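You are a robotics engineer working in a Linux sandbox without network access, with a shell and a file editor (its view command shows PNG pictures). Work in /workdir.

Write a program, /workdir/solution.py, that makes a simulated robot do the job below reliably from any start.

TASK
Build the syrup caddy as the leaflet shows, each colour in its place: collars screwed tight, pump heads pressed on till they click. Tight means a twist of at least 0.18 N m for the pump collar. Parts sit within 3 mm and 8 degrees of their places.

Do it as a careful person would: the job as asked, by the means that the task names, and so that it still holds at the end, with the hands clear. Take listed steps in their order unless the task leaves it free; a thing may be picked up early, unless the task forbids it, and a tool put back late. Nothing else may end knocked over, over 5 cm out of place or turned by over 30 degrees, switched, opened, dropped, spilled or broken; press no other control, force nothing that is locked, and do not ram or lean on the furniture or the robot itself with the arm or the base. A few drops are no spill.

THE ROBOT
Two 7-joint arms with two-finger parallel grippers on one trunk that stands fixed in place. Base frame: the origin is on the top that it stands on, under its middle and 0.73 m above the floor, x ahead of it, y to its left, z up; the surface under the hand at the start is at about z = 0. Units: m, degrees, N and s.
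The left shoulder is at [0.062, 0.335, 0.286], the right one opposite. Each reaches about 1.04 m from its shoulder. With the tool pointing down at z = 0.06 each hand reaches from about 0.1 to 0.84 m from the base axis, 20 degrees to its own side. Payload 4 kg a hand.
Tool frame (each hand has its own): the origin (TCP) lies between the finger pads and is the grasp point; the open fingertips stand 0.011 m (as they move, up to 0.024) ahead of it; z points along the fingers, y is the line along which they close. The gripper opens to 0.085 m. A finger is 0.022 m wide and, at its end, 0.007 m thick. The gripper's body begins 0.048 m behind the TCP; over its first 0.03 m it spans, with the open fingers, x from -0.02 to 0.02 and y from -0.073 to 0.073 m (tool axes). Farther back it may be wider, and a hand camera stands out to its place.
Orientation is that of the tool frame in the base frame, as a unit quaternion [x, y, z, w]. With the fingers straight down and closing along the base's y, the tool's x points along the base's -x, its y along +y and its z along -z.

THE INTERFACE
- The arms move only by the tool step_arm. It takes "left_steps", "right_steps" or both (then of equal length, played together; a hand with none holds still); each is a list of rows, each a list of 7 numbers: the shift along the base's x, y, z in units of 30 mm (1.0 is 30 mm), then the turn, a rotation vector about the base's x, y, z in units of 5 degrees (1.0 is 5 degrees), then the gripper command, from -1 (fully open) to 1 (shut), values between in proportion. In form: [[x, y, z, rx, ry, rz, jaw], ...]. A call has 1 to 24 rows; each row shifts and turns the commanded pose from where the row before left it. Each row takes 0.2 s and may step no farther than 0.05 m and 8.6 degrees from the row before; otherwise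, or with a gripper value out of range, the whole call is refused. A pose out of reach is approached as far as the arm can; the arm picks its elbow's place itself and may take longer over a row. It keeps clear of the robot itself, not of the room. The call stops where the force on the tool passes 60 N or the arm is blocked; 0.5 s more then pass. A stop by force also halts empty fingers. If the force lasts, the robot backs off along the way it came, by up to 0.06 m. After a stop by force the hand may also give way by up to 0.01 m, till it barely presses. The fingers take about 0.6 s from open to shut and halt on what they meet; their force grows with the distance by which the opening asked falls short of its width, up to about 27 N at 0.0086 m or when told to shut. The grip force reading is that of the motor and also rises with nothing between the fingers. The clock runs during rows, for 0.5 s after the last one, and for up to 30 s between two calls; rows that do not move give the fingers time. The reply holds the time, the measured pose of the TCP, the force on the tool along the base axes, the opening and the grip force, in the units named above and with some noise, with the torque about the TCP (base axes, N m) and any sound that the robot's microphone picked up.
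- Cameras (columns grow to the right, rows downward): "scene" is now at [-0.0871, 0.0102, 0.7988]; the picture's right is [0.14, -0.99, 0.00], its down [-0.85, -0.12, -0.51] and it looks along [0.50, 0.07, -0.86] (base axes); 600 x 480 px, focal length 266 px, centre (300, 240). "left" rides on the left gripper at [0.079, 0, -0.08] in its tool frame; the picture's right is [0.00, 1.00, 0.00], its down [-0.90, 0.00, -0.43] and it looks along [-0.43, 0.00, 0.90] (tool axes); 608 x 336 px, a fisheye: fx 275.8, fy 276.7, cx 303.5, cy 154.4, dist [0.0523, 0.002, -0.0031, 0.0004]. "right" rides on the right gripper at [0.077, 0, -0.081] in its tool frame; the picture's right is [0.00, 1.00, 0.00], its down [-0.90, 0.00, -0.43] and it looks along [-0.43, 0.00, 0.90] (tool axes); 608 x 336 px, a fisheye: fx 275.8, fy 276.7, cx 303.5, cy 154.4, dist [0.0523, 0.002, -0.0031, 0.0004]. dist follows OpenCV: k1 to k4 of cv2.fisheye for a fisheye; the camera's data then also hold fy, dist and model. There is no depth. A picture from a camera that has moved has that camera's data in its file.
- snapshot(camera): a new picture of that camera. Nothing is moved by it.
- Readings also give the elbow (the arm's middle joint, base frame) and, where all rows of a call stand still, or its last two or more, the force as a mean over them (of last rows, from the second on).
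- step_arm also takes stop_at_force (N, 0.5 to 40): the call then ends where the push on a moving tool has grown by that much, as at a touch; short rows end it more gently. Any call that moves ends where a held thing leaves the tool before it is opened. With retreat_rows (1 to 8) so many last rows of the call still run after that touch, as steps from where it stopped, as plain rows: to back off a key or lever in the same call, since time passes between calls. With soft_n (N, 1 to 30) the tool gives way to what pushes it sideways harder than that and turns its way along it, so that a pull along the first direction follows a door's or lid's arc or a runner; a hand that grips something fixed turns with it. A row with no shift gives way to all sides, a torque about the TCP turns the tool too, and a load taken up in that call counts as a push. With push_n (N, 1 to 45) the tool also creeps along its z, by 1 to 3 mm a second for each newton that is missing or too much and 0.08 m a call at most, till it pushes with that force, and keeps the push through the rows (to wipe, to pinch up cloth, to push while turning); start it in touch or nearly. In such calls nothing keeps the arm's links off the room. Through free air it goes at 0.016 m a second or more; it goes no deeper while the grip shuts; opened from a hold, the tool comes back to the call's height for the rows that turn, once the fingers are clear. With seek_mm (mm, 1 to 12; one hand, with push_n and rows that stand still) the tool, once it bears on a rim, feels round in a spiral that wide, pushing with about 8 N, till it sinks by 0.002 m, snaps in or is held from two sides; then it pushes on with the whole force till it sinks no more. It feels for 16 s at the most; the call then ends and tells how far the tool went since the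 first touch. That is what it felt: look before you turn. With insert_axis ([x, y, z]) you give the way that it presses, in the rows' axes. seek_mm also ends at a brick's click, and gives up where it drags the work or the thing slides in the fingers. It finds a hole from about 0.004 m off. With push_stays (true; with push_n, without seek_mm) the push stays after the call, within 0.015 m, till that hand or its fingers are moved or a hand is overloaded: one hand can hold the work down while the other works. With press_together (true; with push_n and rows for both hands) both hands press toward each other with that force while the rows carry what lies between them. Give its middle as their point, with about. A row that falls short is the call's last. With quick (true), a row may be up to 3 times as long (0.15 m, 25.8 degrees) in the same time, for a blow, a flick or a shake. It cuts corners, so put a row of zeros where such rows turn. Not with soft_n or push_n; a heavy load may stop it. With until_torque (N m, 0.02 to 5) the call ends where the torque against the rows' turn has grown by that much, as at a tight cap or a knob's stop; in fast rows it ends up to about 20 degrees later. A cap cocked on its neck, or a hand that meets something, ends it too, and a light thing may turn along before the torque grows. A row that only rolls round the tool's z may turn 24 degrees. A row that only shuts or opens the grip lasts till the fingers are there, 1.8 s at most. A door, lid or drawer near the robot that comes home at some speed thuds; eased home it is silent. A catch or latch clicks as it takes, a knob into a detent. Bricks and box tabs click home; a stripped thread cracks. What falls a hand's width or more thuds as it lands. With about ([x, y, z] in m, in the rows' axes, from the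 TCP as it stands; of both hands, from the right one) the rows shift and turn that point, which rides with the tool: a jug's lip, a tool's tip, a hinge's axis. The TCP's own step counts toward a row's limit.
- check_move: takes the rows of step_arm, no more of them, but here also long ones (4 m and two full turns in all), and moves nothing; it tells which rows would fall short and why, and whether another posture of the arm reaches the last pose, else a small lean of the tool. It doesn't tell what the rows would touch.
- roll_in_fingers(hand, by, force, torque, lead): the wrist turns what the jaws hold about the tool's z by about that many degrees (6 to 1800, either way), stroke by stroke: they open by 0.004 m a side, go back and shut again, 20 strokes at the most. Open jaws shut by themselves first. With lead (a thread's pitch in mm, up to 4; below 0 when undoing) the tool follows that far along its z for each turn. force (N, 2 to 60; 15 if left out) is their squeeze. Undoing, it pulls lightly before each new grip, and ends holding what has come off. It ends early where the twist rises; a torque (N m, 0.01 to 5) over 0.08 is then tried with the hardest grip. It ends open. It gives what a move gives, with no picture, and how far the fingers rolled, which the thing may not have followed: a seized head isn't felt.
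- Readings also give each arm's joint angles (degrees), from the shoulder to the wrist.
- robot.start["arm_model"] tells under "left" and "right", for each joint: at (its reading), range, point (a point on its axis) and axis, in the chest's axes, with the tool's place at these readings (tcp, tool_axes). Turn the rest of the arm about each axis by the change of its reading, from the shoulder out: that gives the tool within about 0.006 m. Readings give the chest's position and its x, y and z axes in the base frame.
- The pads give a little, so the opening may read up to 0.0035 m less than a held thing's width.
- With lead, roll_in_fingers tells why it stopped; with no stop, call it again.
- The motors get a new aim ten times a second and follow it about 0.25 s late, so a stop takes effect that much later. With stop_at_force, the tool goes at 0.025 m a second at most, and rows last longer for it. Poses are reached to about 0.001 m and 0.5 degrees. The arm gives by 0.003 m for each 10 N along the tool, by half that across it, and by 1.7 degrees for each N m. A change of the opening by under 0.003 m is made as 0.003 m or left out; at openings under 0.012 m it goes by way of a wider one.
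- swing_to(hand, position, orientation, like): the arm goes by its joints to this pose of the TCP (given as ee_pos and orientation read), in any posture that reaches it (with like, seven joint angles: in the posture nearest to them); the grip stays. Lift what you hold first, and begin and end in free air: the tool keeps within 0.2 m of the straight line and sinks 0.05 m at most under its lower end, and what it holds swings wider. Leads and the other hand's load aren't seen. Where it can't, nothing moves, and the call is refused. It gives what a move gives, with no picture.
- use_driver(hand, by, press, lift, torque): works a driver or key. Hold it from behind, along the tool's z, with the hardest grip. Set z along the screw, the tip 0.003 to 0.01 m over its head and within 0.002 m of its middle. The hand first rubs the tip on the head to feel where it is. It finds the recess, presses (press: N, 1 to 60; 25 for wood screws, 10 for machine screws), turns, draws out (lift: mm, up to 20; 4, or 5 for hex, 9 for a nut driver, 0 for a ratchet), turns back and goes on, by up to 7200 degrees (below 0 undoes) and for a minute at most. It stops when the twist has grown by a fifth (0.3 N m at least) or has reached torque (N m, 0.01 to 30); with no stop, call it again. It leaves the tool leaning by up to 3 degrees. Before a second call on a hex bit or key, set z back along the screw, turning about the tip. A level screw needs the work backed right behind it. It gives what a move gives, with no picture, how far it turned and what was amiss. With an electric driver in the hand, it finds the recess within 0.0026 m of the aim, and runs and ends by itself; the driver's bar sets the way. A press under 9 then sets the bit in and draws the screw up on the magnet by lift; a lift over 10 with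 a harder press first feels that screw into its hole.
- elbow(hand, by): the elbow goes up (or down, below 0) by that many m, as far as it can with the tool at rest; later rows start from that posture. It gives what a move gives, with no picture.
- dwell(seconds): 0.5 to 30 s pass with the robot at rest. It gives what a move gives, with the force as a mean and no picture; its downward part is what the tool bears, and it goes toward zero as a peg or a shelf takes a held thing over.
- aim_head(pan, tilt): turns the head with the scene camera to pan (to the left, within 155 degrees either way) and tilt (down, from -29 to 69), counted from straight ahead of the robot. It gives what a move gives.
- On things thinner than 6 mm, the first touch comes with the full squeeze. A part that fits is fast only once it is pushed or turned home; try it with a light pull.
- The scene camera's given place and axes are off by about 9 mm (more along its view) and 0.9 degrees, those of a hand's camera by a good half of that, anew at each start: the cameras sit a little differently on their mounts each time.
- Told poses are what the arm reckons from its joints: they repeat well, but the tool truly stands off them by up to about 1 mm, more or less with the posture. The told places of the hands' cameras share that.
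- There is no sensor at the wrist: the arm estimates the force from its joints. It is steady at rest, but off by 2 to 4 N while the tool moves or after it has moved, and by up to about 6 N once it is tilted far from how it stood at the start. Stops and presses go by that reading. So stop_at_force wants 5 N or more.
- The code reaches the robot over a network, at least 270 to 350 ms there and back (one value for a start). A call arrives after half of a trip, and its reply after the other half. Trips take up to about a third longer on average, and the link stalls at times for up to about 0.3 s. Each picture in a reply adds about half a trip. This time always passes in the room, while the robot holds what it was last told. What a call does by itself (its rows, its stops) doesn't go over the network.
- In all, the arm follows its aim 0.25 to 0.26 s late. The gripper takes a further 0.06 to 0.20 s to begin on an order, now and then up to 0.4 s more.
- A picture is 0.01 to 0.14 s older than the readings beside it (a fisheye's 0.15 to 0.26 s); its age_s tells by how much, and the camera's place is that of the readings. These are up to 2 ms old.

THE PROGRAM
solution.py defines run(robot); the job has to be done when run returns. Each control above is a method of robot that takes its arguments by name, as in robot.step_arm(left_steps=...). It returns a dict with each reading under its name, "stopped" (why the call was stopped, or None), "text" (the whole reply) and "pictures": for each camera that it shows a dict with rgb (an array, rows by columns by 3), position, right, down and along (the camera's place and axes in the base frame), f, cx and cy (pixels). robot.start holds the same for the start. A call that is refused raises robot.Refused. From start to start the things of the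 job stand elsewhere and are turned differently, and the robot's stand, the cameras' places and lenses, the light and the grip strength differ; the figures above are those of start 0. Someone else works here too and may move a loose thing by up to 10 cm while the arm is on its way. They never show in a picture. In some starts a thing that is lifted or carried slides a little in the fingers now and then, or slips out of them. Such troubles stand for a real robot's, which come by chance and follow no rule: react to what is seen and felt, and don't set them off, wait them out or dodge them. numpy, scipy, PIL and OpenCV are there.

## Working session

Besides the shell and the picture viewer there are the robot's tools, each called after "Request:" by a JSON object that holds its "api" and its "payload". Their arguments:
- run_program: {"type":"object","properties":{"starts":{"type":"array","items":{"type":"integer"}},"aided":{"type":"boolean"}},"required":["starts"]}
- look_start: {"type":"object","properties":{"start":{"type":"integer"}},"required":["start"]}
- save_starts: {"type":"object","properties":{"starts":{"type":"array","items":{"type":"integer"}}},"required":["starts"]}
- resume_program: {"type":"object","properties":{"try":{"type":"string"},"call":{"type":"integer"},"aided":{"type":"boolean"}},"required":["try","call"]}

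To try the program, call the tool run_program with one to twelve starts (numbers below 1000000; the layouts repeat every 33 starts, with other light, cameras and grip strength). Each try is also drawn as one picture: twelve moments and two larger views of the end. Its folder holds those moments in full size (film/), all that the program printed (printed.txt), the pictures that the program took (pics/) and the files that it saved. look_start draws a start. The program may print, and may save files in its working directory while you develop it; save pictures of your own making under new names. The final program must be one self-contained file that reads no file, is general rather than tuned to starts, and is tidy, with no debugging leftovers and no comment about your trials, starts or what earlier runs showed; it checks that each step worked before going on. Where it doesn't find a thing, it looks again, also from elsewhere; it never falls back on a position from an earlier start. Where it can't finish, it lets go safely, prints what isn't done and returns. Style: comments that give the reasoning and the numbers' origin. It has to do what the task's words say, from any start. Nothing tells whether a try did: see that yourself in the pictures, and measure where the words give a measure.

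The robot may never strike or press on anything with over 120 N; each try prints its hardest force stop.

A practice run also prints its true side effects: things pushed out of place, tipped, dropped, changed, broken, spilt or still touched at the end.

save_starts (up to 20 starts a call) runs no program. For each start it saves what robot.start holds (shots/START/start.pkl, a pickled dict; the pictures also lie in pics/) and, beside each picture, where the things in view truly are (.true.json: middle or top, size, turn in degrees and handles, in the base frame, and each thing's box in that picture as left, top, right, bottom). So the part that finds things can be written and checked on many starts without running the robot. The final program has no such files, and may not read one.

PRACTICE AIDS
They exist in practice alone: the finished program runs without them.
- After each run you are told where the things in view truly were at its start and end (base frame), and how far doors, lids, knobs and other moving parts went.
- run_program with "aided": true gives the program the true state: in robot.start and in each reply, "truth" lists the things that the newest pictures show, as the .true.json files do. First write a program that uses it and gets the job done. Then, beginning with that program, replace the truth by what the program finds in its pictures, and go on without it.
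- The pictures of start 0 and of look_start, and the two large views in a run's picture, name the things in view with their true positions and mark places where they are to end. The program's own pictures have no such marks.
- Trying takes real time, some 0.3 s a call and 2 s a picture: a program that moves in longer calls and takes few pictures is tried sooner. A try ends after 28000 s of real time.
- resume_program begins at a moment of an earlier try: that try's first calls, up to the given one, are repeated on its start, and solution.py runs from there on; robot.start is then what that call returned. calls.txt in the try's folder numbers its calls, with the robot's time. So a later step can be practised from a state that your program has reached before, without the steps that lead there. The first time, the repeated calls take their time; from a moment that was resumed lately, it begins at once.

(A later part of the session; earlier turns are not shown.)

```bash
cd /workdir; cat src/p5*.py src/p6*.py
```

```text
# ---------------------------------------------------------------------------------------- the arms

class Chain:
    """An arm's kinematics, in radians. Its joints turn about z and y by turns when it points straight up."""

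    def __init__(self, model, chest):
        self.at = np.radians(model['at'])
        self.limits = np.radians(model['range']).T
        self.points, self.axes = carry(chest, np.array(model['point'])), unit(np.array(model['axis']) @ chest[:3, :3].T)
        tool = shift(*model['tcp'])
        tool[:3, :3] = Rotation.from_matrix(np.transpose(model['tool_axes'])).as_matrix()
        self.tool = chest @ tool
        (self.raised,), (points,), (axes,) = self.forward(np.zeros((1, 7)))
        self.shoulder, self.signs = points[1], np.rint(axes.sum(1))
        self.lengths = np.diff(np.r_[points[1::2, 2], self.raised[2, 3]])      # upper arm, forearm, wrist to TCP

    def forward(self, joints):
        """For rows of joint angles: the tool's poses, and a point on each joint's axis with that axis."""
        pose, points, axes = np.tile(np.eye(4), (len(joints), 1, 1)), [], []
        for point, axis, angles in zip(self.points, self.axes, (joints - self.at).T):
            points.append(pose[:, :3, :3] @ point + pose[:, :3, 3])
            axes.append(pose[:, :3, :3] @ axis)
            pose[:, :3, :3] = pose[:, :3, :3] @ Rotation.from_rotvec(angles[:, None] * axis).as_matrix()
            pose[:, :3, 3] = points[-1] - pose[:, :3, :3] @ point
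        return pose @ self.tool, np.stack(points, 1), np.stack(axes, 1)

    def solve(self, tools):
        """Joint angles for tool poses, with the elbow on top, and by how many degrees they stay within their range."""
        upper, fore, hand = self.lengths
        x, y, z = (tools[:, :3, 3] - hand * tools[:, :3, 2] - self.shoulder).T
        bend = np.arccos(np.clip((x * x + y * y + z * z - upper ** 2 - fore ** 2) / (2 * upper * fore), -1, 1))
        pan, lift = np.arctan2(y, x), np.arctan2(np.hypot(x, y), z) - np.arctan2(fore * np.sin(bend), upper + fore * np.cos(bend))
        forearm = Rotation.from_euler('ZY', np.c_[pan, lift + bend]).as_matrix()
        wrist = np.swapaxes(forearm, 1, 2) @ tools[:, :3, :3] @ self.raised[:3, :3].T
        way = np.where(wrist[:, 0, 2] < -0.4 * np.abs(wrist[:, 1, 2]), -1, 1)   # keeps the forearm's roll small
        joints = self.signs * np.c_[pan, lift, 0 * pan, bend, np.arctan2(way * wrist[:, 1, 2], way * wrist[:, 0, 2]),
                                    way * np.arccos(wrist[:, 2, 2].clip(-1, 1)), np.arctan2(way * wrist[:, 2, 1], -way * wrist[:, 2, 0])]
        for _ in range(4):      # the links' small sideways offsets are left to Newton's method
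            reached, points, axes = self.forward(joints)
            error = np.c_[tools[:, :3, 3] - reached[:, :3, 3],
                          cross(reached[:, :3, :3].swapaxes(1, 2), tools[:, :3, :3].swapaxes(1, 2)).sum(1) / 2]
            rates = np.concatenate([cross(axes, reached[:, None, :3, 3] - points), axes], 2)
            rates[:, 2] = 0
            joints = joints + (rates @ np.linalg.solve(rates.swapaxes(1, 2) @ rates + 1e-5 * np.eye(6), error[..., None]))[..., 0]
        # The robot shifts its elbow when a joint nears an end; a straight wrist or elbow makes it swing too.
        room = np.c_[joints - self.limits[0], self.limits[1] - joints, np.abs(joints[:, [3, 5]]) - 0.15].min(1)
        return joints, np.where(norm(error) < MM, np.degrees(room), -90)

    def balls(self, joints):
        """The tool's poses, and balls that fill the arm from the middle of the upper arm to the hand."""
        tools, points, _ = self.forward(joints)
        knots = [points[:, 2], points[:, 3], points[:, 5], tools[:, :3, 3] - 0.18 * tools[:, :3, 2]]
        centres = np.concatenate([np.linspace(a, b, count, axis=1) for a, b, count in zip(knots, knots[1:], (4, 8, 4))], 1)
        return tools, np.concatenate([centres, np.full((*centres.shape[:2], 1), 0.05)], 2)


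def carry_balls(poses, balls):
    return np.concatenate([carry(poses, balls[..., :3]), np.broadcast_to(balls[..., 3:], (len(poses), balls.shape[-2], 1))], 2)


def rod(start, end, width):
    """An obstacle in the shape of a round bar; the width is in mm."""
    return Thing('robot', pose=shift(*start) @ inverse(resting(end - start)),
                 shape=[Prism(-width / 2, norm(end - start) / MM + width / 2, width)])


class Arm:
    """One arm with its hand and camera, and the calls that move it."""

    def __init__(self, name, robot, readings, world):
        self.name, self.robot, self.readings, self.world = name, robot, readings, world
        chest = shift(*readings['chest position'])
        chest[:3, :3] = np.transpose(readings['chest axes'])
        self.chain = Chain(readings['arm_model'][name], chest)
        self.side = np.sign(self.chain.shoulder[1])
        self.park = tool_pose(0.33, 0.31 * self.side, 0.40, 180)
        self.parked = self.outline(self.chain.solve(self.park[None])[0][0])
        self.camera = Camera()
        self.other = None
        self.jaw = -1.0
        self.held = self.grasp = self.width = None      # the part in the hand, the tool's pose in its frame, its width

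    @property
    def tool(self):
        pose = shift(*self.readings[f'{self.name}_ee_pos'])
        pose[:3, :3] = Rotation.from_quat(self.readings[f'{self.name}_orientation']).as_matrix()
        return pose

    @property
    def joints(self):
        return np.radians(self.readings[f'{self.name}_joint angles'])

    @property
    def opening(self):
        return self.readings[f'{self.name}_grip_width']

    def outline(self, joints):
        """The arm and hand in a posture, as obstacles for the other arm."""
        (tool,), (points,), _ = self.chain.forward(joints[None])
        hand = Thing('robot', pose=tool, shape=[Prism(-90, 24, 44, 150), Prism(-180, -75, 160, 100, x=20)])
        knots = [points[1], points[3], points[5], tool[:3, 3] - 0.18 * tool[:3, 2]]
        return [rod(a, b, 105) for a, b in zip(knots, knots[1:])] + [hand]

    def load(self):
        """Balls in the tool's frame that stand for the hand and for what it holds."""
        balls = hand_balls(self.opening)
        if self.held is None:
            return balls
        corners = carry(inverse(self.grasp), self.held.corners[::3])
        return np.r_[balls, np.c_[corners, np.full(len(corners), 2 * MM)]]

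    def call(self, control, **arguments):
        """Runs a control and keeps its readings. Raises if the part in the hand got lost meanwhile."""
        try:
            reply = getattr(self.robot, control)(**arguments)
        except self.robot.Refused as refusal:
            raise Trouble(f'{control} was refused: {refusal}') from None
        self.readings.update(reply)
        if self.held is not None:
            part = self.held
            part.pose = self.tool @ inverse(self.grasp)
            if self.opening < self.width - 5 * MM or 'left the' in (reply['stopped'] or ''):
                self.held, part.sure, part.since = None, False, len(self.world.views)
                raise Trouble(f'the {part} slipped out of the fingers')
        return reply

    def rows(self, target, step):
        start = self.tool
        move = target[:3, 3] - start[:3, 3]
        spin = Rotation.from_matrix(target[:3, :3] @ start[:3, :3].T).as_rotvec(degrees=True)
        count = int(max(norm(move) / step, norm(spin) / 6)) + 1
        return [np.r_[move / count / 0.03, spin / count / 5, self.jaw].tolist()] * count

    def line(self, target, step=0.04, **options):
        """Moves the tool in a straight line, `step` a row. Returns the last reply."""
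        rows = self.rows(target, step)
        for first in range(0, len(rows), 24):
            reply = self.call('step_arm', **{f'{self.name}_steps': rows[first:first + 24]}, **options)
            if reply['stopped']:
                break
        return reply

    def go(self, target, within=0.5 * MM, **options):
        """A straight move that has to arrive. Rows count from the last aim, so a second try takes out what is left."""
        for _ in range(3):
            if norm(target[:3, 3] - self.tool[:3, 3]) < within and np.abs(target - self.tool).max() < max(0.006, 5 * within):
                return
            stopped = self.line(target, **options)['stopped']
            if stopped:
                raise Trouble(f'the {self.name} hand was stopped: {stopped}')
        if norm(target[:3, 3] - self.tool[:3, 3]) > within + 2 * MM:
            raise Trouble(f"the {self.name} hand doesn't get to its place")

    def grip(self, opening):
        self.jaw = float(np.clip(1 - 2 * opening / 0.085, -1, 1))
        self.call('step_arm', **{f'{self.name}_steps': [[0, 0, 0, 0, 0, 0, self.jaw]]})

    def swing(self, joints):
        (tool,), _, _ = self.chain.forward(joints[None])
        stopped = self.call('swing_to', hand=self.name, position=tool[:3, 3].tolist(), like=np.degrees(joints).tolist(),
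                            orientation=Rotation.from_matrix(tool[:3, :3]).as_quat().tolist())['stopped']
        if stopped:
            raise Trouble(f'the {self.name} arm was stopped: {stopped}')

    def path_is_free(self, start, end, obstacles):
        """Whether a swing keeps 20 mm from everything, or at least nearly as far as its two ends are."""
        joints = np.linspace(start, end, int(np.degrees(np.abs(end - start).max()) / 3) + 3)
        tools, links = self.chain.balls(joints)
        gaps = self.world.clearance(np.concatenate([links, carry_balls(tools, self.load())], 1), obstacles)
        sag = min(tools[0, 2, 3], tools[-1, 2, 3]) - tools[:, 2, 3].min()
        return gaps.min() > min(0.02, gaps[0] - 2 * MM, gaps[-1] - 2 * MM) and sag < 0.04 and np.all(joints < self.chain.limits[1])

    def travel(self, target):
        """Swings the tool to a pose in free air, by way of another posture if the direct way is barred."""
        (end,), (room,) = self.chain.solve(target[None])
        if room < 0:
            raise Trouble(f"the {self.name} arm can't reach there")
        if np.degrees(np.abs(end - self.joints).max()) < 1:
            return
        obstacles = [thing for thing in self.world.things if thing is not self.held] + self.other.outline(self.other.joints)
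        random, refusals = np.random.default_rng(0), 0
        for spread in np.r_[0, np.linspace(0.1, 0.8, 120)]:
            start = self.joints
            via = (start + end) / 2 + spread * random.normal(size=7) * (1, 0.7, 0, 0.7, 0.3, 0.5, 1)
            legs = [end] if spread == 0 else [via.clip(self.chain.limits[0] + 0.1, self.chain.limits[1] - 0.1), end]
            if all(self.path_is_free(a, b, obstacles) for a, b in zip([start] + legs, legs)):
                try:
                    for joints in legs:
                        self.swing(joints)
                    return
                except Trouble as trouble:
                    refusals += 1
                    if 'refused' not in str(trouble) or refusals > 4:
                        raise
        raise Trouble(f'no free way for the {self.name} arm')

    def raised(self, tools, balls=None):
        """The tool's poses lifted till the hand and its load pass over all that stands on the top."""
        balls = carry_balls(tools.reshape(-1, 4, 4), self.load() if balls is None else balls)
        lift = (self.world.skyline(self.held) - (balls[..., 2] - balls[..., 3]).min(1)).clip(0)
        return moved(tools, np.outer(lift, UP).reshape(tools.shape[:-2] + (3,)))

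    def rise(self):
        self.go(self.raised(self.tool), within=10 * MM)

    def rest(self):
        if np.abs(self.tool - self.park).max() > 0.03:
            self.rise()
            self.travel(self.park)

    def look(self):
        """Takes a picture. A fisheye's picture is up to 0.26 s old, less than the pause that ends each move."""
        picture = self.robot.snapshot(camera=self.name)['pictures'][self.name]
        view = View(len(self.world.views), picture, self.camera, self.tool, self.opening)
        self.world.views.append(view)
        return view


# ---------------------------------------------------------------------------------- choosing grasps

BACK = 0.05     # the hand comes in and leaves along its fingers over this distance
GAP = 0.014     # it opens this much wider than the part

SYMMETRY = {'bottle': 4, 'pump': 24, 'collar': 24, 'head': 1, 'plate': 2}   # round parts are tried every 15 degrees
STEEPEST = {'bottle': 32, 'pump': 90, 'collar': 47, 'head': 20, 'plate': 90}  # most lean of the hand that builds it in

# Where the pads can hold each kind: height on its axis (mm), width there (mm), turns about the axis, leans away
# from the axis, how far the fingertips reach past that place (mm), and a cost for being less firm.
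GRIPS = {
    'bottle': [(74, 54, range(0, 360, 90), (0, 15, 30, 45), 10, 0.0), (56, 54, range(0, 360, 90), (40, 50, 60, 90), 12, 0.2),
               (97, 27, range(0, 360, 30), (0, 20, 30), 6, 1.0)],
    'pump': [(114, 12, range(0, 360, 15), (0, 15, 30), 9, 0.0), (116, 12, range(0, 360, 15), (45, 60, 75), 5, 0.2)],
    'collar': [(12, 36, range(0, 360, 15), (0, 15, 30), 7, 0.0), (12, 36, range(0, 360, 15), (0, 20, 35, 45, 60, 180), 1, 0.6)],
    'head': [(16, 27.5, range(0, 360, 15), (0, 15, 30), 9, 0.0), (16, 27.5, range(0, 360, 15), (0, 20, 35, 50), 2, 0.8),
             (6, 22, range(0, 360, 15), (180, 160), 4, 0.3), (0, 22, range(0, 360, 15), (90, 105), 6, 0.5)],
    'plate': [(26, 46, (90, 270), (0, 20, 25, 30, 35, 42, 50, 60), 8, 0.0), (28, 4, (0, 180), (0, 30), 10, 0.5)],
}


@dataclass(eq=False)
class Grasp:
    pose: np.ndarray    # of the tool, in the part's frame
    width: float
    cost: float = 0.0
    style: tuple = ()   # grasps of one style are alike but for the part's symmetry


@functools.cache
def grasps_of(kind):
    """All grasps in which nothing but the pads touches the part."""
    part, grasps = Thing(kind, pose=shift()), []
    for row, (height, width, turns, leans, bite, cost) in enumerate(GRIPS[kind]):
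        shut, opened = hand_balls(width * MM), hand_balls(width * MM + GAP)
        fingertip = shut[:PAD_BALLS, 2].max() + 3 * MM
        for yaw, lean in itertools.product(turns, sorted({way * lean % 360 for lean in leans for way in (1, -1)})):
            pose = tool_pose(0, 0, height * MM, yaw, lean) @ shift(z=bite * MM - fingertip)
            gaps = [part.distance(carry(pose, balls[:, :3])) - balls[:, 3] for balls in (shut, opened)]
            if gaps[0][:PAD_BALLS].min() > -MM and gaps[0][PAD_BALLS:].min() > 0 and gaps[1].min() > 3 * MM:
                grasps.append(Grasp(pose, width * MM, cost, (row, lean, yaw % (360 // SYMMETRY[kind]))))
    return grasps


def spins(pose, count):
    return np.array([pose @ turn('z', 360 * k / count) for k in range(count)])


def ball_gap(a, b):
    return (norm(a[:, None, :3] - b[None, :, :3]) - a[:, None, 3] - b[None, :, 3]).min()


class Planner:
    """Rates the ways to take a part and to get rid of it again. Costs are about 1 for each thing that is awkward."""

    def __init__(self, world, arms):
        self.world, self.arms = world, arms
        self.failed = []    # tool poses at which something went wrong

    def rate(self, arm, part, tools, widths, least=3 * MM):
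        """The cost of coming to each tool pose with the part between the fingers; infinite where it can't be done."""
        joints, room = arm.chain.solve(tools)
        tilt = 180 - tilt_of(tools)
        costs = np.full(len(tools), np.inf)
        obstacles = [thing for thing in self.world.things if thing is not part]
        obstacles += arm.other.parked
        for width in set(widths):
            rows = np.flatnonzero((widths == width) & (room > 5) & (tilt < 80))
            gaps = np.full(len(tools), 0.05)
            shut, opened = hand_balls(width), hand_balls(width + GAP)
            below = (part.corners[:, 2].max() if part.kind in ('bottle', 'pump') else 0.03)
            stops = [(0, 0, shut), (0, 0, opened), (0.4, 0, opened), (1, 0, opened), (1, 0.4, opened), (1, 1, opened),
                     (0, 0.15, shut), (0, 0.4, shut), (0, 1, shut)]
            for back, up, balls in stops:
                if not len(rows):
                    break
                poses = tools[rows] @ shift(z=-back * BACK)
                lift = (self.world.skyline(part) + (0.02 if back else below - 0.01) - poses[:, 2, 3]).clip(0)
                poses = moved(poses, np.outer(up * lift, UP))
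                there, spare = arm.chain.solve(poses)
                room[rows] = np.where(np.abs(there - joints[rows]).max(1) < 0.9, np.minimum(room[rows], spare), -90)
                everything = np.concatenate([carry_balls(poses, balls), arm.chain.balls(there)[1]], 1)
                gaps[rows] = np.minimum(gaps[rows], self.world.clearance(everything, obstacles))
                rows = rows[(gaps[rows] > least) & (room[rows] > 5)]
            costs[rows] = ((tilt / 35) ** 2 + 1.5 * ramp(gaps, 9 * MM, 3 * MM) ** 2 + 0.3 * ramp(gaps, 0.03, 0.0)
                           + ramp(room, 25, 5) ** 2 + 0.1 * np.abs(joints - arm.joints).max(1))[rows]
        for pose in self.failed:
            costs += 1.5 * (norm(tools[:, :3, 3] - pose[:3, 3]) < 0.02) * (np.abs(tools - pose).max((1, 2)) < 0.4)
        return costs

    def picks(self, arm, part, pose):
        """For each style, the best grasp of the part at that pose, with its cost."""
        grasps, best = grasps_of(part.kind), {}
        costs = self.rate(arm, part, pose @ np.array([grasp.pose for grasp in grasps]), np.array([grasp.width for grasp in grasps]))
        for cost, grasp in sorted(zip(costs, grasps), key=lambda rated: rated[0]):
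            if np.isfinite(cost):
                best.setdefault(grasp.style, (cost + grasp.cost, grasp))
        return list(best.values())

    def places(self, arm, part, grasps, poses):
        """For each grasp, the cost of the best of these poses for the part, and that pose."""
        tools = poses[None] @ np.array([grasp.pose for grasp in grasps]).reshape(-1, 1, 4, 4)
        widths = np.repeat([grasp.width for grasp in grasps], len(poses))
        costs = self.rate(arm, part, tools.reshape(-1, 4, 4), widths).reshape(len(grasps), len(poses))
        return [(row.min(), poses[row.argmin()]) for row in costs]

    def direct(self, arm, part, grasps):
        """For each grasp, the cost of building the part in with it and the pose that the part then takes."""
        goals = spins(self.world.caddy.pose @ part.seat, SYMMETRY[part.kind])
        return [(cost if 180 - tilt_of(grasp.pose) <= STEEPEST[part.kind] else np.inf, pose)
                for grasp, (cost, pose) in zip(grasps, self.places(arm, part, grasps, goals))]

    def onward(self, part, pose):
        """The least cost of taking the part from a pose straight to its place."""
        costs = [np.inf]
        for arm in self.arms:
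            picks = self.picks(arm, part, pose)
            if picks:
                ends = self.direct(arm, part, [grasp for _, grasp in picks])
                costs += [first + second for (first, _), (second, _) in zip(picks, ends)]
        return min(costs)

    def stages(self, part):
        """Where the part can wait upright for a new grasp: in an empty holder, or on a free spot in the middle."""
        world = self.world
        others = [thing for thing in world.things if thing is not part]
        if part.kind in HOLDERS:
            holders = [thing.pose for thing in others if thing.kind == HOLDERS[part.kind]]
            if part.kind == 'plate':
                holders += [world.caddy.pose @ seat_of('plate', place) for place in range(3)]
            taken = [thing.pose for thing in world.things if thing.kind == part.kind and thing.sure and thing not in (arm.held for arm in self.arms)]
            return [spins(pose, SYMMETRY[part.kind]) for pose in holders if all(norm((pose - other)[:3, 3]) > 0.02 for other in taken)]
        spots = grid(np.arange(0.15, 0.5, 0.02), np.arange(-0.3, 0.31, 0.02), [0.0]).reshape(-1, 3)
        floor = world.floor_at(spots[:, None] + Prism(0, 0, 100).corners)
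        space = np.min([thing.distance(spots + 0.02 * UP) for thing in others], 0)
        worth = np.where((np.ptp(floor, axis=1) == 0) & (space > 0.05), space.clip(None, 0.08) * 3 - norm(spots - (0.25, 0, 0)), -9)
        chosen = []
        while len(chosen) < 4 and worth.max() > -9:
            best = worth.argmax()
            chosen.append(spins(shift(*spots[best, :2], floor[best, 0]), 12))
            worth[norm(spots - spots[best]) < 0.07] = -9
        return chosen

    def staged(self, arm, part, grasps, known):
        """For each grasp, the cost of getting the part to its place by way of a stage, and its pose on that stage."""
        best = [(np.inf, None)] * len(grasps)
        for number, poses in enumerate(self.stages(part)):
            ends = self.places(arm, part, grasps, poses)
            if min(cost for cost, _ in ends) < np.inf:
                if number not in known:
                    known[number] = self.onward(part, poses[0])
                best = [min(old, (cost + known[number] + 1.5 + 0.2 * number, pose), key=lambda end: end[0]) for old, (cost, pose) in zip(best, ends)]
        return best

    def handed(self, arm, part, grasps):
        """For each grasp, the cost of passing the part to the other hand, and the grasp that it can take it with."""
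        takes = [grasp for grasp in grasps_of(part.kind) if 180 - tilt_of(grasp.pose) <= STEEPEST[part.kind]]
        styles = {grasp.style: grasp for grasp in takes}
        ends = dict(zip(styles, (cost for cost, _ in self.direct(arm.other, part, list(styles.values())))))
        takes.sort(key=lambda take: take.cost + min(ends[take.style], 4))

        def sweep(grasp):
            """The fingers as they shut, and as they come in open."""
            shut, opened = (hand_balls(width)[:FINGER_BALLS] for width in (grasp.width, grasp.width + GAP))
            poses = np.array([grasp.pose @ shift(z=-back) for back in (0, 0.01, 0.025)])
            return carry_balls(grasp.pose[None], shut)[0], carry_balls(poses, opened).reshape(-1, 4)

        found = []
        for give in grasps:
            holding, leaving = sweep(give)
            best = (np.inf, None)
            for take in takes:
                cost = 4 + take.cost + min(ends[take.style], 4)
                if cost >= best[0]:
                    break
                if angle_between(give.pose[:3, 2], take.pose[:3, 2]) > 85:
                    taking, coming = sweep(take)
                    gap = min(ball_gap(holding, np.r_[taking, coming]), ball_gap(taking, leaving))
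                    if gap > MM:
                        best = min(best, (cost + ramp(gap, 4 * MM, MM), take), key=lambda end: end[0])
            found.append(best)
        return found

    def best(self, part, choices):
        """From (arm, cost so far, grasp) choices, the cheapest (arm, grasp, way on, its target); plain ways come first."""
        known, plans = {}, []
        ways = (('build', self.direct, 3.5), ('stage', functools.partial(self.staged, known=known), 12), ('pass', self.handed, 0))
        for way, ends_of, good_enough in ways:
            for arm in self.arms:
                own = sorted(((cost, grasp) for who, cost, grasp in choices if who is arm), key=lambda rated: rated[0])
                own = own if way == 'build' else own[:16]
                if own:
                    ends = ends_of(arm, part, [grasp for _, grasp in own])
                    plans += [(first + second, arm, grasp, way, target) for (first, grasp), (second, target) in zip(own, ends)]
            plan = min(plans, key=lambda plan: plan[0], default=(np.inf,))
            if plan[0] < good_enough:
                break
        if not np.isfinite(plan[0]):
            raise Trouble(f'no way was found to get the {part} to its place')
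        return plan[1:]

    def to_pick(self, part):
        return self.best(part, [(arm, *rated) for arm in self.arms for rated in self.picks(arm, part, part.pose)])

    def to_go_on(self, arm):
        return self.best(arm.held, [(arm, 0.0, Grasp(arm.grasp, arm.width))])[2:]

    def meeting(self, giver, take):
        """A pose for the part in the air at which both arms are at ease and far from each other."""
        poses = np.tile(shift(0.36, 0, 0.36), (3000, 1, 1))
        poses[:, :3, :3] = Rotation.random(len(poses), random_state=0).as_matrix()
        ease, postures = 0, []
        for arm, grasp in ((giver, giver.grasp), (giver.other, take.pose)):
            (joints, room), (_, spare) = (arm.chain.solve(poses @ grasp @ shift(z=-back)) for back in (0, 1.5 * BACK))
            ease = ease + np.where(np.minimum(room, spare) > 8, np.minimum(room, spare).clip(None, 30) / 30 - arm.side * (poses @ grasp)[:, 1, 2], -99)
            postures.append(joints)
        for k in np.argsort(-ease)[:20]:
            balls = [arm.chain.balls(joints[k:k + 1])[1] for arm, joints in zip((giver, giver.other), postures)]
            if ease[k] > -50 and ball_gap(balls[0][0], balls[1][0]) > 0.05 and self.world.clearance(np.concatenate(balls, 1), self.world.things)[0] > 0.03:
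                return poses[k]
        raise Trouble('the hands have no place to meet')
```

```bash
cd /workdir; cat src/p3*.py src/p4*.py
```

```text
# --------------------------------------------------------------------------------- fitting outlines

def ramp(value, zero, one):
    return np.minimum(np.maximum((value - zero) / (one - zero), 0), 1)


def likeness(colour, rgb):
    """How well white-balanced pixels match a colour, from 0 to 1.

    Shade hardly changes the logarithms of red over green and of green over blue. Measured as (red, yellow):
    lime (-0.55, 1.0), mango (0.45, 1.2), ginger (1.1, 0.2), cloth (0.2, 0.9), boards (0.2, 0.35), top (0.2, 0.15).
    Highlights draw each of them toward (0, 0).
    """
    logs = np.log(rgb + 0.03)
    red, yellow = logs[..., 0] - logs[..., 1], logs[..., 1] - logs[..., 2]
    light = np.maximum(rgb[..., 0], rgb[..., 1])
    if colour == 'lime':
        return ramp(red, -0.08, -0.25) * ramp(yellow, 0.0, 0.2)
    if colour == 'mango':
        shaded = ramp(red - 0.12 * yellow, 0.17, 0.27) * ramp(yellow, 0.45, 0.7) * ramp(yellow - red, 0.0, 0.2)
        shining = ramp(light, 1.15, 1.35) * ramp(red, 0.15, 0.25) * ramp(yellow - 0.4 * red, 0.0, 0.08)
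        return np.maximum(shaded, shining)
    if colour == 'ginger':
        return ramp(red - 0.8 * yellow, 0.17, 0.35) * ramp(red, 0.22, 0.4)
    if colour == 'cloth':
        return ramp(yellow, 0.5, 0.7) * ramp(red - 0.12 * yellow, 0.22, 0.14) * ramp(red, -0.05, 0.05)
    if colour == 'board':
        return ramp(yellow - 0.5 * red, 0.12, 0.2) * ramp(yellow, 0.75, 0.6) * ramp(red, 0.03, 0.1)
    grey = ramp(red + yellow, 0.26, 0.12) * ramp(red - yellow, -0.4, -0.2)
    if colour == 'black':
        return ramp(light, 0.5, 0.33) * ramp(red + yellow, 0.45, 0.25) * ramp(red - yellow, -0.6, -0.3)
    if colour == 'white':
        return grey * ramp(light, 0.5, 0.62) * ramp(red + yellow, -0.2, -0.1)
    return grey


class Screens:
    """The boxes round some things' prisms, to tell what they hide."""

    def __init__(self, things, grow=0.0):
        boxes = [(thing.pose @ shift(*prism.middle), prism.half + grow) for thing in things for prism in thing.shape]
        self.poses = np.array([pose for pose, _ in boxes]).reshape(-1, 4, 4)
        self.halves = np.array([half for _, half in boxes]).reshape(-1, 3)

    def hide(self, points, eye):
        if not len(points):
            return np.zeros(0, bool)
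        # Only the boxes that reach into the cone from the eye to the points need testing.
        to_boxes, ahead = self.poses[:, :3, 3] - eye, unit(points.mean(0) - eye)
        widths = np.degrees(np.pi / 2 * norm(self.halves) / norm(to_boxes))
        near = angle_between(to_boxes, ahead) < widths + angle_between(points - eye, ahead).max()
        axes, halves = self.poses[near, :3, :3].transpose(2, 0, 1), self.halves[near].T[..., None]
        start, way = -np.sum(axes * to_boxes[near], -1, keepdims=True), axes @ (points - eye).T + 1e-12
        a, b = (-halves - start) / way, (halves - start) / way
        enter, leave = np.minimum(a, b).max(0), np.maximum(a, b).min(0)
        return ((enter < leave) & (enter < 1) & (leave > 0)).any(0)


def outline(thing, pose, eye, spacing):
    """Points on the thing's edges as seen from the eye, `spacing` radians apart.

    Returns the points, their outward normals and whether each lies on the outer outline.
    """
    ahead = unit(carry(pose, thing.middle) - eye)
    right = unit(cross(ahead, np.eye(3)[np.argmin(np.abs(ahead))]))
    axes = np.array([right, cross(ahead, right), ahead]).T
    rims = [rim for rim, way in RIMS.get(thing.kind, ()) if pose[:3, :3] @ way @ unit(eye - carry(pose, rim.middle)) > 0.2]
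    points, normals, hulls = [], [], []
    for prism in thing.shape + rims:
        corners = (carry(pose, prism.corners) - eye) @ axes
        flat = 1000 * corners[:, :2] / corners[:, 2:].clip(0.01)
        ring = corners[cv2.convexHull(flat.astype(np.float32), returnPoints=False)[:, 0]]
        after = np.concatenate([ring[1:], ring[:1]])
        hulls.append(unit(cross(after, ring)))
        run = np.append(0, np.cumsum(norm(unit(after) - unit(ring))))
        at = np.interp(np.arange(spacing / 2, run[-1], spacing), run, np.arange(len(run)))
        edge, part = at.astype(int), (at % 1)[:, None]
        points.append(ring[edge] * (1 - part) + after[edge] * part)
        normals.append(hulls[-1][edge])
    counts = [len(some) for some in points]
    on_rim = np.repeat(np.arange(len(points)) >= len(thing.shape), counts)
    on_label = on_rim & np.repeat([prism.half[2] > 0 for prism in thing.shape + rims], counts)
    points, normals = np.concatenate(points), np.concatenate(normals)
    beside = unit(points) + 0.005 * normals
    outer = np.all([(sides @ beside.T).max(0) > 0 for sides in hulls[:len(thing.shape)]], 0)
    points = points @ axes.T + eye
    keep = outer != on_rim
    if thing.kind == 'caddy':
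        # Walls and mouths are darker than the faces that look up, so all normals are to point from dark to light.
        owner, height = np.repeat(np.arange(len(counts)), counts), carry(inverse(pose), points)[:, 2]
        tops = np.array([prism.corners[-1, 2] for prism in thing.shape + rims])
        keep, on_label = on_rim | ((owner > 0) & (height < tops[owner] - MM)), owner == len(thing.shape)
        outer[:] = False
    if thing.kind in ('caddy', 'pump'):     # only these hide some of their own inner edges
        keep[keep & ~outer] = ~Screens([thing.placed(pose)], -0.8 * MM).hide(points[keep & ~outer], eye)
    normals[on_label] *= -1                 # the colour ends at a label just as at the outline
    return points[keep], normals[keep] @ axes.T, (outer | on_label)[keep]


def find_edges(colour, view, points, normals, outer, span):
    """Along each normal, within `span` pixels: how many pixels off the edge is, how distinct, and whether in view."""
    step = 1.0 if span > 3 else 0.5
    offsets = np.arange(-span - 3, span + 3.01, step)
    pixels = view.project(points)
    across = view.project(points + normals * (norm(points - view.eye) / view.focal[0])[:, None]) - pixels
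    rgb = view.colours(pixels[:, None] + offsets[:, None] * across[:, None])

    def at(values, by):
        return values[:, int((3 + by) / step):][:, :int(2 * span / step) + 1]

    match = likeness(colour, rgb)
    inside, outside = (at(match, -1.5) + at(match, -3)) / 2, (at(match, 2) + at(match, 3)) / 2
    change = at(rgb, 1) - at(rgb, -1)
    contrast = norm(change) / (norm(at(rgb, 0)) + 0.1)
    if colour in COLOURS:
        # Faces seen at a grazing angle are washed out, so an edge counts a little even without the colour inside it.
        strength = (0.3 + 0.7 * inside) * (1 - outside) * (contrast + 0.2 * (span > 3) * (at(match, -1) - at(match, 1)).clip(0))
    elif colour == 'black':
        strength = (0.8 * inside + 0.2) * contrast * (change.sum(-1) > 0)
    else:
        strength = (inside + 0.05) * np.sqrt(contrast) * (0.65 - 0.3 * outside)
    strength = np.where(outer[:, None], strength, contrast * (0.3 + 0.7 * np.maximum(inside, outside)))
    if colour == 'metal':
        strength = (0.3 + 0.7 * outside) * contrast * (change.sum(-1) > 0)
    offsets = at(offsets[None], 0)[0]
    best = offsets[np.argmax(strength * np.exp(-0.5 * (offsets / span) ** 2), 1)]
    near = np.abs(offsets - best[:, None]) <= 1.01
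    peak = (strength * near).max(1)
    weights = near * (strength - 0.6 * peak[:, None]).clip(0) + 1e-9
    seen = view.read(view.clear, pixels - 2 * across) & view.read(view.clear, pixels + 2 * across)
    return weights @ offsets / weights.sum(1), ramp(peak, 0.05, 0.22), seen > 0


def fit(thing, pose, views, screens, slack, spans=(8, 8, 5, 3, 2, 2), frame=None):
    """Moves a pose till the thing's outline lies on the edges in the pictures.

    `slack` holds how far it is likely to be off: three shifts in mm and three turns in degrees, along the
    axes of `frame` (the base's if left out). Returns the pose and the share of the outline that was found.
    """
    axes = np.eye(3) if frame is None else frame[:3, :3]
    scale = np.r_[np.multiply(slack[:3], MM), np.radians(slack[3:])]
    pose, so_far, share = pose.copy(), np.zeros(6), 0.0
    for span in spans:
        centre, rows, unseen = carry(pose, thing.middle), [], 0
        for view in views:
            spacing = np.clip(thing.reach / norm(centre - view.eye) / 14, 0.006, 0.02) * (2 if span > 3 else 1)
            points, normals, outer = outline(thing, pose, view.eye, spacing)
            offsets, distinct, seen = find_edges(thing.colour, view, points, normals, outer, span)
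            seen &= ~screens.hide(points, view.eye) & (outer | (span <= 5) | (thing.kind == 'caddy'))
            slope = np.c_[normals @ axes, cross(points - centre, normals) @ axes] * scale
            rows.append(np.c_[slope * (view.focal[0] / norm(points - view.eye))[:, None], offsets, distinct][seen])
            unseen += np.sum(~seen)
        rows = np.concatenate(rows or [np.zeros((0, 8))])
        if len(rows) < 8:
            return pose, 0.0
        slopes, offsets, distinct = rows[:, :6], rows[:, 6], rows[:, 7]
        step = np.zeros(6)
        for noise in (span, span / 2, span / 4):
            # Neighbouring points err alike, so each counts as a fifth of a measurement.
            weights = distinct / (1 + ((offsets - slopes @ step) / noise) ** 2) ** 2 / noise ** 2 / 5
            step = np.linalg.solve((slopes.T * weights) @ slopes + np.eye(6), (slopes.T * weights) @ offsets - so_far)
        so_far += step
        share = np.sum(distinct / (1 + (offsets - slopes @ step) ** 2)) / (len(rows) + 0.15 * unseen)
        spin = Rotation.from_rotvec(axes @ (step * scale)[3:]).as_matrix()
        pose[:3, :3], pose[:3, 3] = spin @ pose[:3, :3], spin @ (pose[:3, 3] - centre) + centre + axes @ (step * scale)[:3]
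    return pose, share


def search(thing, pose, view, screens, slack, frame=None, tries=16):
    """As fit, for one close picture. Edges lie near each other there, so it also tries from starts round the best so far."""
    axes = np.eye(3) if frame is None else frame[:3, :3]
    best = fit(thing, pose, [view], screens, slack, (12, 8, 5, 5, 3, 2), frame)
    for k, figures in enumerate(np.random.default_rng(0).normal(size=(tries, 6)) * slack):
        start, figures = (pose, figures) if k < tries / 2 else (best[0], figures / 3)
        centre, spin = carry(start, thing.middle), axes @ figures[3:]
        start = shift(*centre + axes @ figures[:3] * MM) @ turn(unit(spin), norm(spin)) @ shift(*-centre) @ start
        best = max(best, fit(thing, start, [view], screens, slack, (12, 8, 5, 5, 3, 2)[2 * (k >= tries / 2):], frame), key=lambda found: found[1])
    return best


# ---------------------------------------------------------------------------------------- the room

CELL = 5 * MM
XS, YS = np.arange(0.03, 0.78, CELL), np.arange(-0.66, 0.66, CELL)     # the part of the top that is mapped
LEAFLET = 420, 300                                                     # mm, an A3 sheet
FREE = (10, 10, 8, 20, 20, 20)                                         # slack of a thing that may lean
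FLAT = (10, 10, 0.7, 0.5, 0.5, 15)                                     # slack of a thing that rests on the level

# How each kind can rest: what points up in its frame, and after how much yaw it looks the same again.
# A lying bottle rests on its foot and its shoulder, a pump on its tube's end and its flange, a head on
# its skirt, its cap and its spout.
RESTS = {
    'bottle': [((0, 0, 1), 90), ((1, 0, 0.035), 360), ((1, 0, 1), 360)],
    'pump': [((1, 0, 0.11), 360)],
    'collar': [((0, 0, 1), 1), ((0, 0, -1), 1), ((1, 0, 0), 180)],
    'head': [((0, 0, 1), 360), ((0, 0, -1), 360), ((-0.26, 0.94, 0.23), 360), ((-0.26, -0.94, 0.23), 360)],
    'plate': [((0, 0, 1), 180), ((0, 1, 0), 180)],
}


def resting(up):
    """The least turn that brings a direction of a part's frame to the top."""
    axis = cross(np.array(up, float), UP)
    return turn(unit(axis) if norm(axis) > 1e-6 else 'x', angle_between(np.array(up, float), UP))


def mosaic(views, points, value, screens=None):
    """The mean over the views of value(view, pixels) at some points; near views count more."""
    total = count = np.zeros(points.shape[:-1])
    for view in views:
        pixels = view.project(points)
        weight = view.read(view.clear, pixels) * ramp(norm(points - view.eye), 0.62, 0.3)
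        if screens is not None:
            weight *= ~screens.hide(points.reshape(-1, 3), view.eye).reshape(weight.shape)
        total, count = total + weight * value(view, pixels), count + weight
    return total / np.maximum(count, 0.3)


def matching(colour):
    return lambda view, pixels: view.read(view.mask(colour), pixels) / 255


class World:
    """What is known of the room and of the things in it."""

    def __init__(self):
        self.views = []
        self.things = []        # everything with a pose
        self.caddy = self.leaflet = None
        self.order = COLOURS    # from left to right, as the leaflet shows
        self.walls = (0.6, 0.44)    # x of the wall ahead and y of the wall to the left; cautious till they are measured
        self.shares = {}        # maps of colour that were worked out before
        self.floor = np.zeros((len(XS), len(YS)))       # heights of the top and the boards
        self.bumps = self.floor                         # the same with the cloth and a cell's margin

    def screens(self, *without):
        return Screens([thing for thing in self.things if thing not in without])

    def read_leaflet(self, spots):
        """Finds the leaning sheet among the triangulated spots, balances the cameras on its paper and reads it."""
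        spots = spots[spots[:, 2] > 0.03]
        terms = np.c_[spots[:, 1:], np.ones(len(spots))]
        tries = [np.linalg.lstsq(terms[three], spots[three, 0], rcond=None)[0]
                 for three in np.random.default_rng(0).integers(len(spots), size=(60, 3))]
        on = max((np.abs(terms @ plane - spots[:, 0]) < 4 * MM for plane in tries), key=np.sum)
        skew, lean, ahead = np.linalg.lstsq(terms[on], spots[on, 0], rcond=None)[0]
        y = np.median(spots[on, 1])
        foot = shift(ahead + skew * y, y) @ turn('z', -90 - np.degrees(np.arctan(skew)))
        sheet = turn('x', -np.degrees(np.arctan(lean)))

        def on_sheet(left, right, low, high):
            return carry(foot @ sheet, grid(np.arange(left, right, 2), [0], np.arange(low, high, 2))[:, 0] * MM)

        for camera in {id(view.camera): view.camera for view in self.views}.values():
            shots = [(view, view.project(on_sheet(-120, 120, 20, 200))) for view in self.views if view.camera is camera]
            rgb = np.concatenate([view.read(view.rgb, pixels)[view.read(view.clear, pixels) > 0] for view, pixels in shots])
            camera.white = np.median(rgb[rgb.sum(1) > np.median(rgb.sum(1))], 0).astype(np.float32)
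        # Low down the paper stands out against the wooden top: that tells where its sides are.
        paper = mosaic(self.views, on_sheet(-340, 340, 4, 40), matching('grey')).mean(1)
        foot = foot @ shift((-340 + LEAFLET[0] / 2 + 2 * np.argmax(np.convolve(paper, np.ones(LEAFLET[0] // 2), 'valid'))) * MM)
        # The last of its eight panels shows the caddy from above, with the slots toward the reader.
        panel = on_sheet(LEAFLET[0] / 4, LEAFLET[0] / 2, 20, LEAFLET[1] * 0.4)
        columns = {colour: (mosaic(self.views, panel, matching(colour)) ** 2).sum(1) for colour in COLOURS}
        if min(column.sum() for column in columns.values()) < 2:
            raise Trouble("the leaflet can't be read")
        self.order = sorted(COLOURS, key=lambda colour: np.argmax(ndimage.gaussian_filter1d(columns[colour], 3)))
        # The stand behind the sheet is taken to fill the space under it.
        back, top = np.sin(np.arctan(lean)) * LEAFLET[1], np.cos(np.arctan(lean)) * LEAFLET[1]
        self.leaflet = Thing('leaflet', pose=foot @ sheet, shape=[Prism(0, LEAFLET[1], LEAFLET[0], 8, y=4)])
        steps = [Prism(0, top * k / 5, LEAFLET[0], back / 5, y=back * (k + 0.5) / 5) for k in range(1, 6)]
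        self.things += [self.leaflet, Thing('easel', pose=foot, shape=steps)]

    def map_room(self):
        """The grey walls begin where the wooden top ends; boards and cloth are told by their colours."""
        screens = Screens([self.leaflet])
        grey = mosaic(self.views, grid(XS, YS, [0.0])[:, :, 0], matching('grey'), screens)

        def wall(places, profile, beyond):
            rise = ndimage.gaussian_filter1d(profile, 1.5, order=1)
            return places[np.argmax(rise * (places > beyond))]

        beside = np.abs(np.abs(YS - self.leaflet.pose[1, 3]) - 0.32) < 0.08
        self.walls = (wall(XS, grey[:, beside].mean(1), self.leaflet.pose[0, 3] + 0.1),
                      wall(YS, grey[(XS > 0.2) & (XS < 0.65)].mean(0), self.leaflet.pose[1, 3] + 0.3))
        boards, cloth = (mosaic(self.views, grid(XS, YS, [BOARD])[:, :, 0], matching(colour), screens) > 0.5 for colour in ('board', 'cloth'))
        patches, count = ndimage.label(ndimage.binary_opening(boards, np.ones((3, 3))))
        for patch in range(1, count + 1):
            cells = np.argwhere(patches == patch)[:, ::-1].astype(np.int32)
            if len(cells) > 700:    # a third of a board
                cv2.fillConvexPoly(self.floor, np.rint(cv2.boxPoints(cv2.minAreaRect(cells))).astype(np.int32), BOARD)
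        # The crumpled cloth rises from its rim to about 30 mm.
        cloth = ndimage.binary_fill_holes(ndimage.binary_closing(ndimage.binary_opening(cloth, np.ones((2, 2))), iterations=2))
        self.bumps = ndimage.grey_dilation(np.maximum(self.floor, (ndimage.distance_transform_edt(cloth) * CELL).clip(0, 0.03)), 3)

    def floor_at(self, points, heights=None):
        i, j = (np.rint((points[..., k] - axis[0]) / CELL).astype(int).clip(0, len(axis) - 1) for k, axis in enumerate((XS, YS)))
        return (self.floor if heights is None else heights)[i, j]

    def skyline(self, held=None):
        """The height at which things are carried: 25 mm over the tallest loose thing."""
        return 0.025 + max([0.147] + [carry(thing.pose, thing.corners)[:, 2].max() for thing in self.things
                                      if thing.colour and thing is not held and thing.pose[2, 3] < 0.16])

    def clearance(self, balls, things):
        """For each row of balls, their least distance from the top, the walls and the things (50 mm at most)."""
        centres, radii = balls[..., :3], balls[..., 3]
        gaps = centres[..., 2] - self.floor_at(centres, self.bumps) + 2 * MM      # heights are known best
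        for axis, wall in enumerate(self.walls):
            gaps = np.minimum(gaps, wall - 6 * MM - centres[..., axis])     # a wall is found to about a map cell
        low, high = centres.min((0, 1)), centres.max((0, 1))
        for thing in things:
            if norm(thing.centre - thing.centre.clip(low, high)) < thing.reach + 0.1:
                near = norm(centres - thing.centre) < thing.reach + radii + 0.05
                gaps[near] = np.minimum(gaps[near], thing.distance(centres[near]))
        return (gaps - radii).min(-1).clip(None, 0.05)

    def best_views(self, thing, centre, views, count):
        """The views that show most of the thing there, the near ones first."""
        screens = self.screens(thing)
        probes = centre + 0.4 * thing.reach * np.r_[np.eye(3)[:2], -np.eye(3)[:2], [UP * 0.5, UP * 0.1]]
        worth = [np.mean(view.read(view.clear, view.project(probes)) * ~screens.hide(probes, view.eye)) / norm(centre - view.eye)
                 for view in views]
        return [views[k] for k in np.argsort(worth)[::-1][:count] if worth[k] > 0.3 * max(worth)]

    def find_caddy(self, caddy, views):
        """Edges at the plate's and at the sockets' height line up over the views: slide their pattern over them."""
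        def edges(view, pixels):
            logs = cv2.GaussianBlur(np.log(view.rgb[..., 2] + np.float32(20)), (0, 0), 1.2)
            return view.read(np.hypot(*np.gradient(logs)).clip(0, 0.08), pixels)

        sheets = []
        for prisms in (caddy.shape[:1], caddy.shape[1:4]):
            points = grid(XS, YS, [prisms[0].corners[-1, 2]])[:, :, 0]
            sheet = mosaic(views, points, edges, Screens([self.leaflet])) * mosaic(views, points, matching('grey')).clip(0.1, 0.5)
            sheets.append((prisms, sheet - ndimage.uniform_filter(sheet, 7)))
        guesses = []
        for yaw in range(-180, 180, 3):
            score = 0
            for prisms, sheet in sheets:
                pattern = np.zeros((65, 65), np.uint8)
                for prism in prisms:
                    corners = carry(turn('z', yaw), prism.corners[:len(prism.corners) // 2])[:, 1::-1] / CELL + 32
                    cv2.polylines(pattern, [np.rint(corners * 16).astype(np.int32)], True, 255, 1, cv2.LINE_AA, 4)
                score = score + cv2.filter2D(sheet.astype(np.float32), -1, pattern / np.float32(255))
            i, j = np.unravel_index(score.argmax(), score.shape)
            guesses.append((score[i, j], shift(XS[i], YS[j]) @ turn('z', yaw)))
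        return self.best_fit(caddy, [max(guesses, key=lambda guess: guess[0])[1]], views, FLAT)

    def best_fit(self, thing, guesses, views, slack):
        """Fits each guess; returns the best pose and the share of its outline that was found."""
        if not guesses:
            return None, 0.0
        screens = self.screens(thing)
        views = self.best_views(thing, carry(guesses[0], thing.middle), views, 7)
        if len(guesses) > 3:
            rough = [fit(thing, pose, views[:5], screens, slack, (8, 5, 3)) for pose in guesses]
            guesses = [pose for pose, _ in sorted(rough, key=lambda found: -found[1])[:3]]
        return max((fit(thing, pose, views, screens, slack) for pose in guesses), key=lambda found: found[1])

    def spots(self, colour, views, heights, size, count):
        """Places where the views agree on a patch of this colour and size that no known thing explains."""
        key = (colour, heights, *views)
        if key not in self.shares:
            self.shares[key] = np.mean([mosaic(views, grid(XS, YS, [z])[:, :, 0], matching(colour)) for z in heights], 0)
        share = self.shares[key]
        score = ndimage.gaussian_filter(share, size / CELL / 4) - ndimage.gaussian_filter(share, size / CELL)
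        peaks = np.argwhere((score == ndimage.maximum_filter(score, 7)) & (score > 0.03))
        peaks = peaks[np.argsort(-score[tuple(peaks.T)])]
        places = np.c_[XS[peaks[:, 0]], YS[peaks[:, 1]], np.full(len(peaks), np.mean(heights))]
        free = (places[:, 0] < self.walls[0]) & (places[:, 1] < self.walls[1])
        for thing in self.things:
            if thing.kind not in ('caddy', 'stand'):
                free &= thing.distance(places) > (10 * MM if thing.colour in (colour, '') else 0)
        return places[free][:count]

    def guesses(self, part, spot, views):
        """For each way to rest, the poses near the spot that the part's colour fills best without spilling over."""
        cell = part.reach / 10
        corner = np.r_[spot[:2] - 18 * cell, 0]
        block = mosaic(self.best_views(part, spot, views, 7), corner + cell * grid(*map(np.arange, (37, 37, 27))), matching(part.colour))
        probes = grid(*[np.arange(-12, 13) * cell] * 3).reshape(-1, 3) + part.middle
        depth = np.min([prism.distance(probes) for prism in part.shape], 0)
        inside, shell = (some[::len(some) // 60 + 1] for some in (probes[depth < 0.2 * cell], probes[np.abs(depth - 3 * cell) < cell / 2]))
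        nudges = grid(np.arange(-6, 7), np.arange(-6, 7), [0]).reshape(-1, 1, 1, 3)
        found = []
        for up, period in RESTS[part.kind]:
            rest = resting(up) @ shift(*-part.middle)
            height = self.floor_at(spot) - carry(rest, part.corners)[:, 2].min()
            poses = np.array([shift(*spot[:2], height) @ turn('z', yaw) @ rest for yaw in range(0, period, 12)])
            filled = []
            for points in (inside, shell):
                index = (np.rint((carry(poses, points) - corner) / cell).astype(int) + nudges).clip(0, np.subtract(block.shape, 1))
                filled.append(np.mean(block[index[..., 0], index[..., 1], index[..., 2]] ** 2, -1))
            score = filled[0] - 0.5 * filled[1]
            best = score.max(0)
            peaks = np.flatnonzero(best == ndimage.maximum_filter1d(best, 5, mode='wrap'))
            for yaw in peaks[np.argsort(-best[peaks])][:3]:
                found.append((best[yaw], moved(poses[yaw], nudges[score[:, yaw].argmax(), 0, 0] * cell)))
        found.sort(key=lambda guess: -guess[0])
        return [pose for score, pose in found[:7] if score > max(0.03, 0.45 * found[0][0])]

    def fit_at(self, part, spot, views):
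        """The part's pose near a spot. It is taken to lean only where that fits clearly better than resting flat."""
        guesses = self.guesses(part, spot, views)
        pose, share = self.best_fit(part, guesses, views, FLAT)
        if pose is None or part.kind == 'plate':
            return pose, share
        starts = [pose] + guesses[:1]
        # On a board's edge a part leans away from the board.
        centre, ring = carry(pose, part.middle), Prism(0, 0, 2).corners / MM
        uphill = self.floor_at(centre + 0.8 * part.reach * ring) @ ring
        if norm(uphill) > BOARD:
            lean = turn(unit(cross(uphill, UP)), np.degrees(BOARD / part.reach))
            starts.append(shift(*centre[:2], part.middle[2] + BOARD / 2) @ lean @ turn('z', yaw_of(pose)) @ shift(*-part.middle))
        leaning, better = self.best_fit(part, starts, views, FREE)
        return (leaning, better) if better > share + 0.04 else (pose, share)

    def find_part(self, part, views):
        """Tries the likeliest spots of the part's colour."""
        heights, size = {'bottle': ((0.03, 0.05), 0.07), 'plate': ((0.012, 0.035), 0.04)}.get(part.kind, ((0.016,), 0.035))
        best = self.find_in_tube(part, views) if part.kind == 'pump' else (None, 0.0)
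        for spot in self.spots(part.colour, views, heights, size, 4) if best[1] < 0.55 else ():
            best = max(best, self.fit_at(part, spot, views), key=lambda found: found[1])
            if best[1] > 0.5:
                break
        return best

    def find_in_tube(self, pump, views):
        """A pump stands in a grey tube, unless it has fallen."""
        both = Thing('pump', 'grey', shape=SHAPES['tube'] + pump.shape[3:])
        spots = self.spots('grey', views, (0.03, 0.06, 0.09, 0.12), 0.03, 3)
        return max((self.best_fit(both, [shift(*spot[:2], self.floor_at(spot))], views, FLAT) for spot in spots),
                   key=lambda found: found[1], default=(None, 0.0))
```

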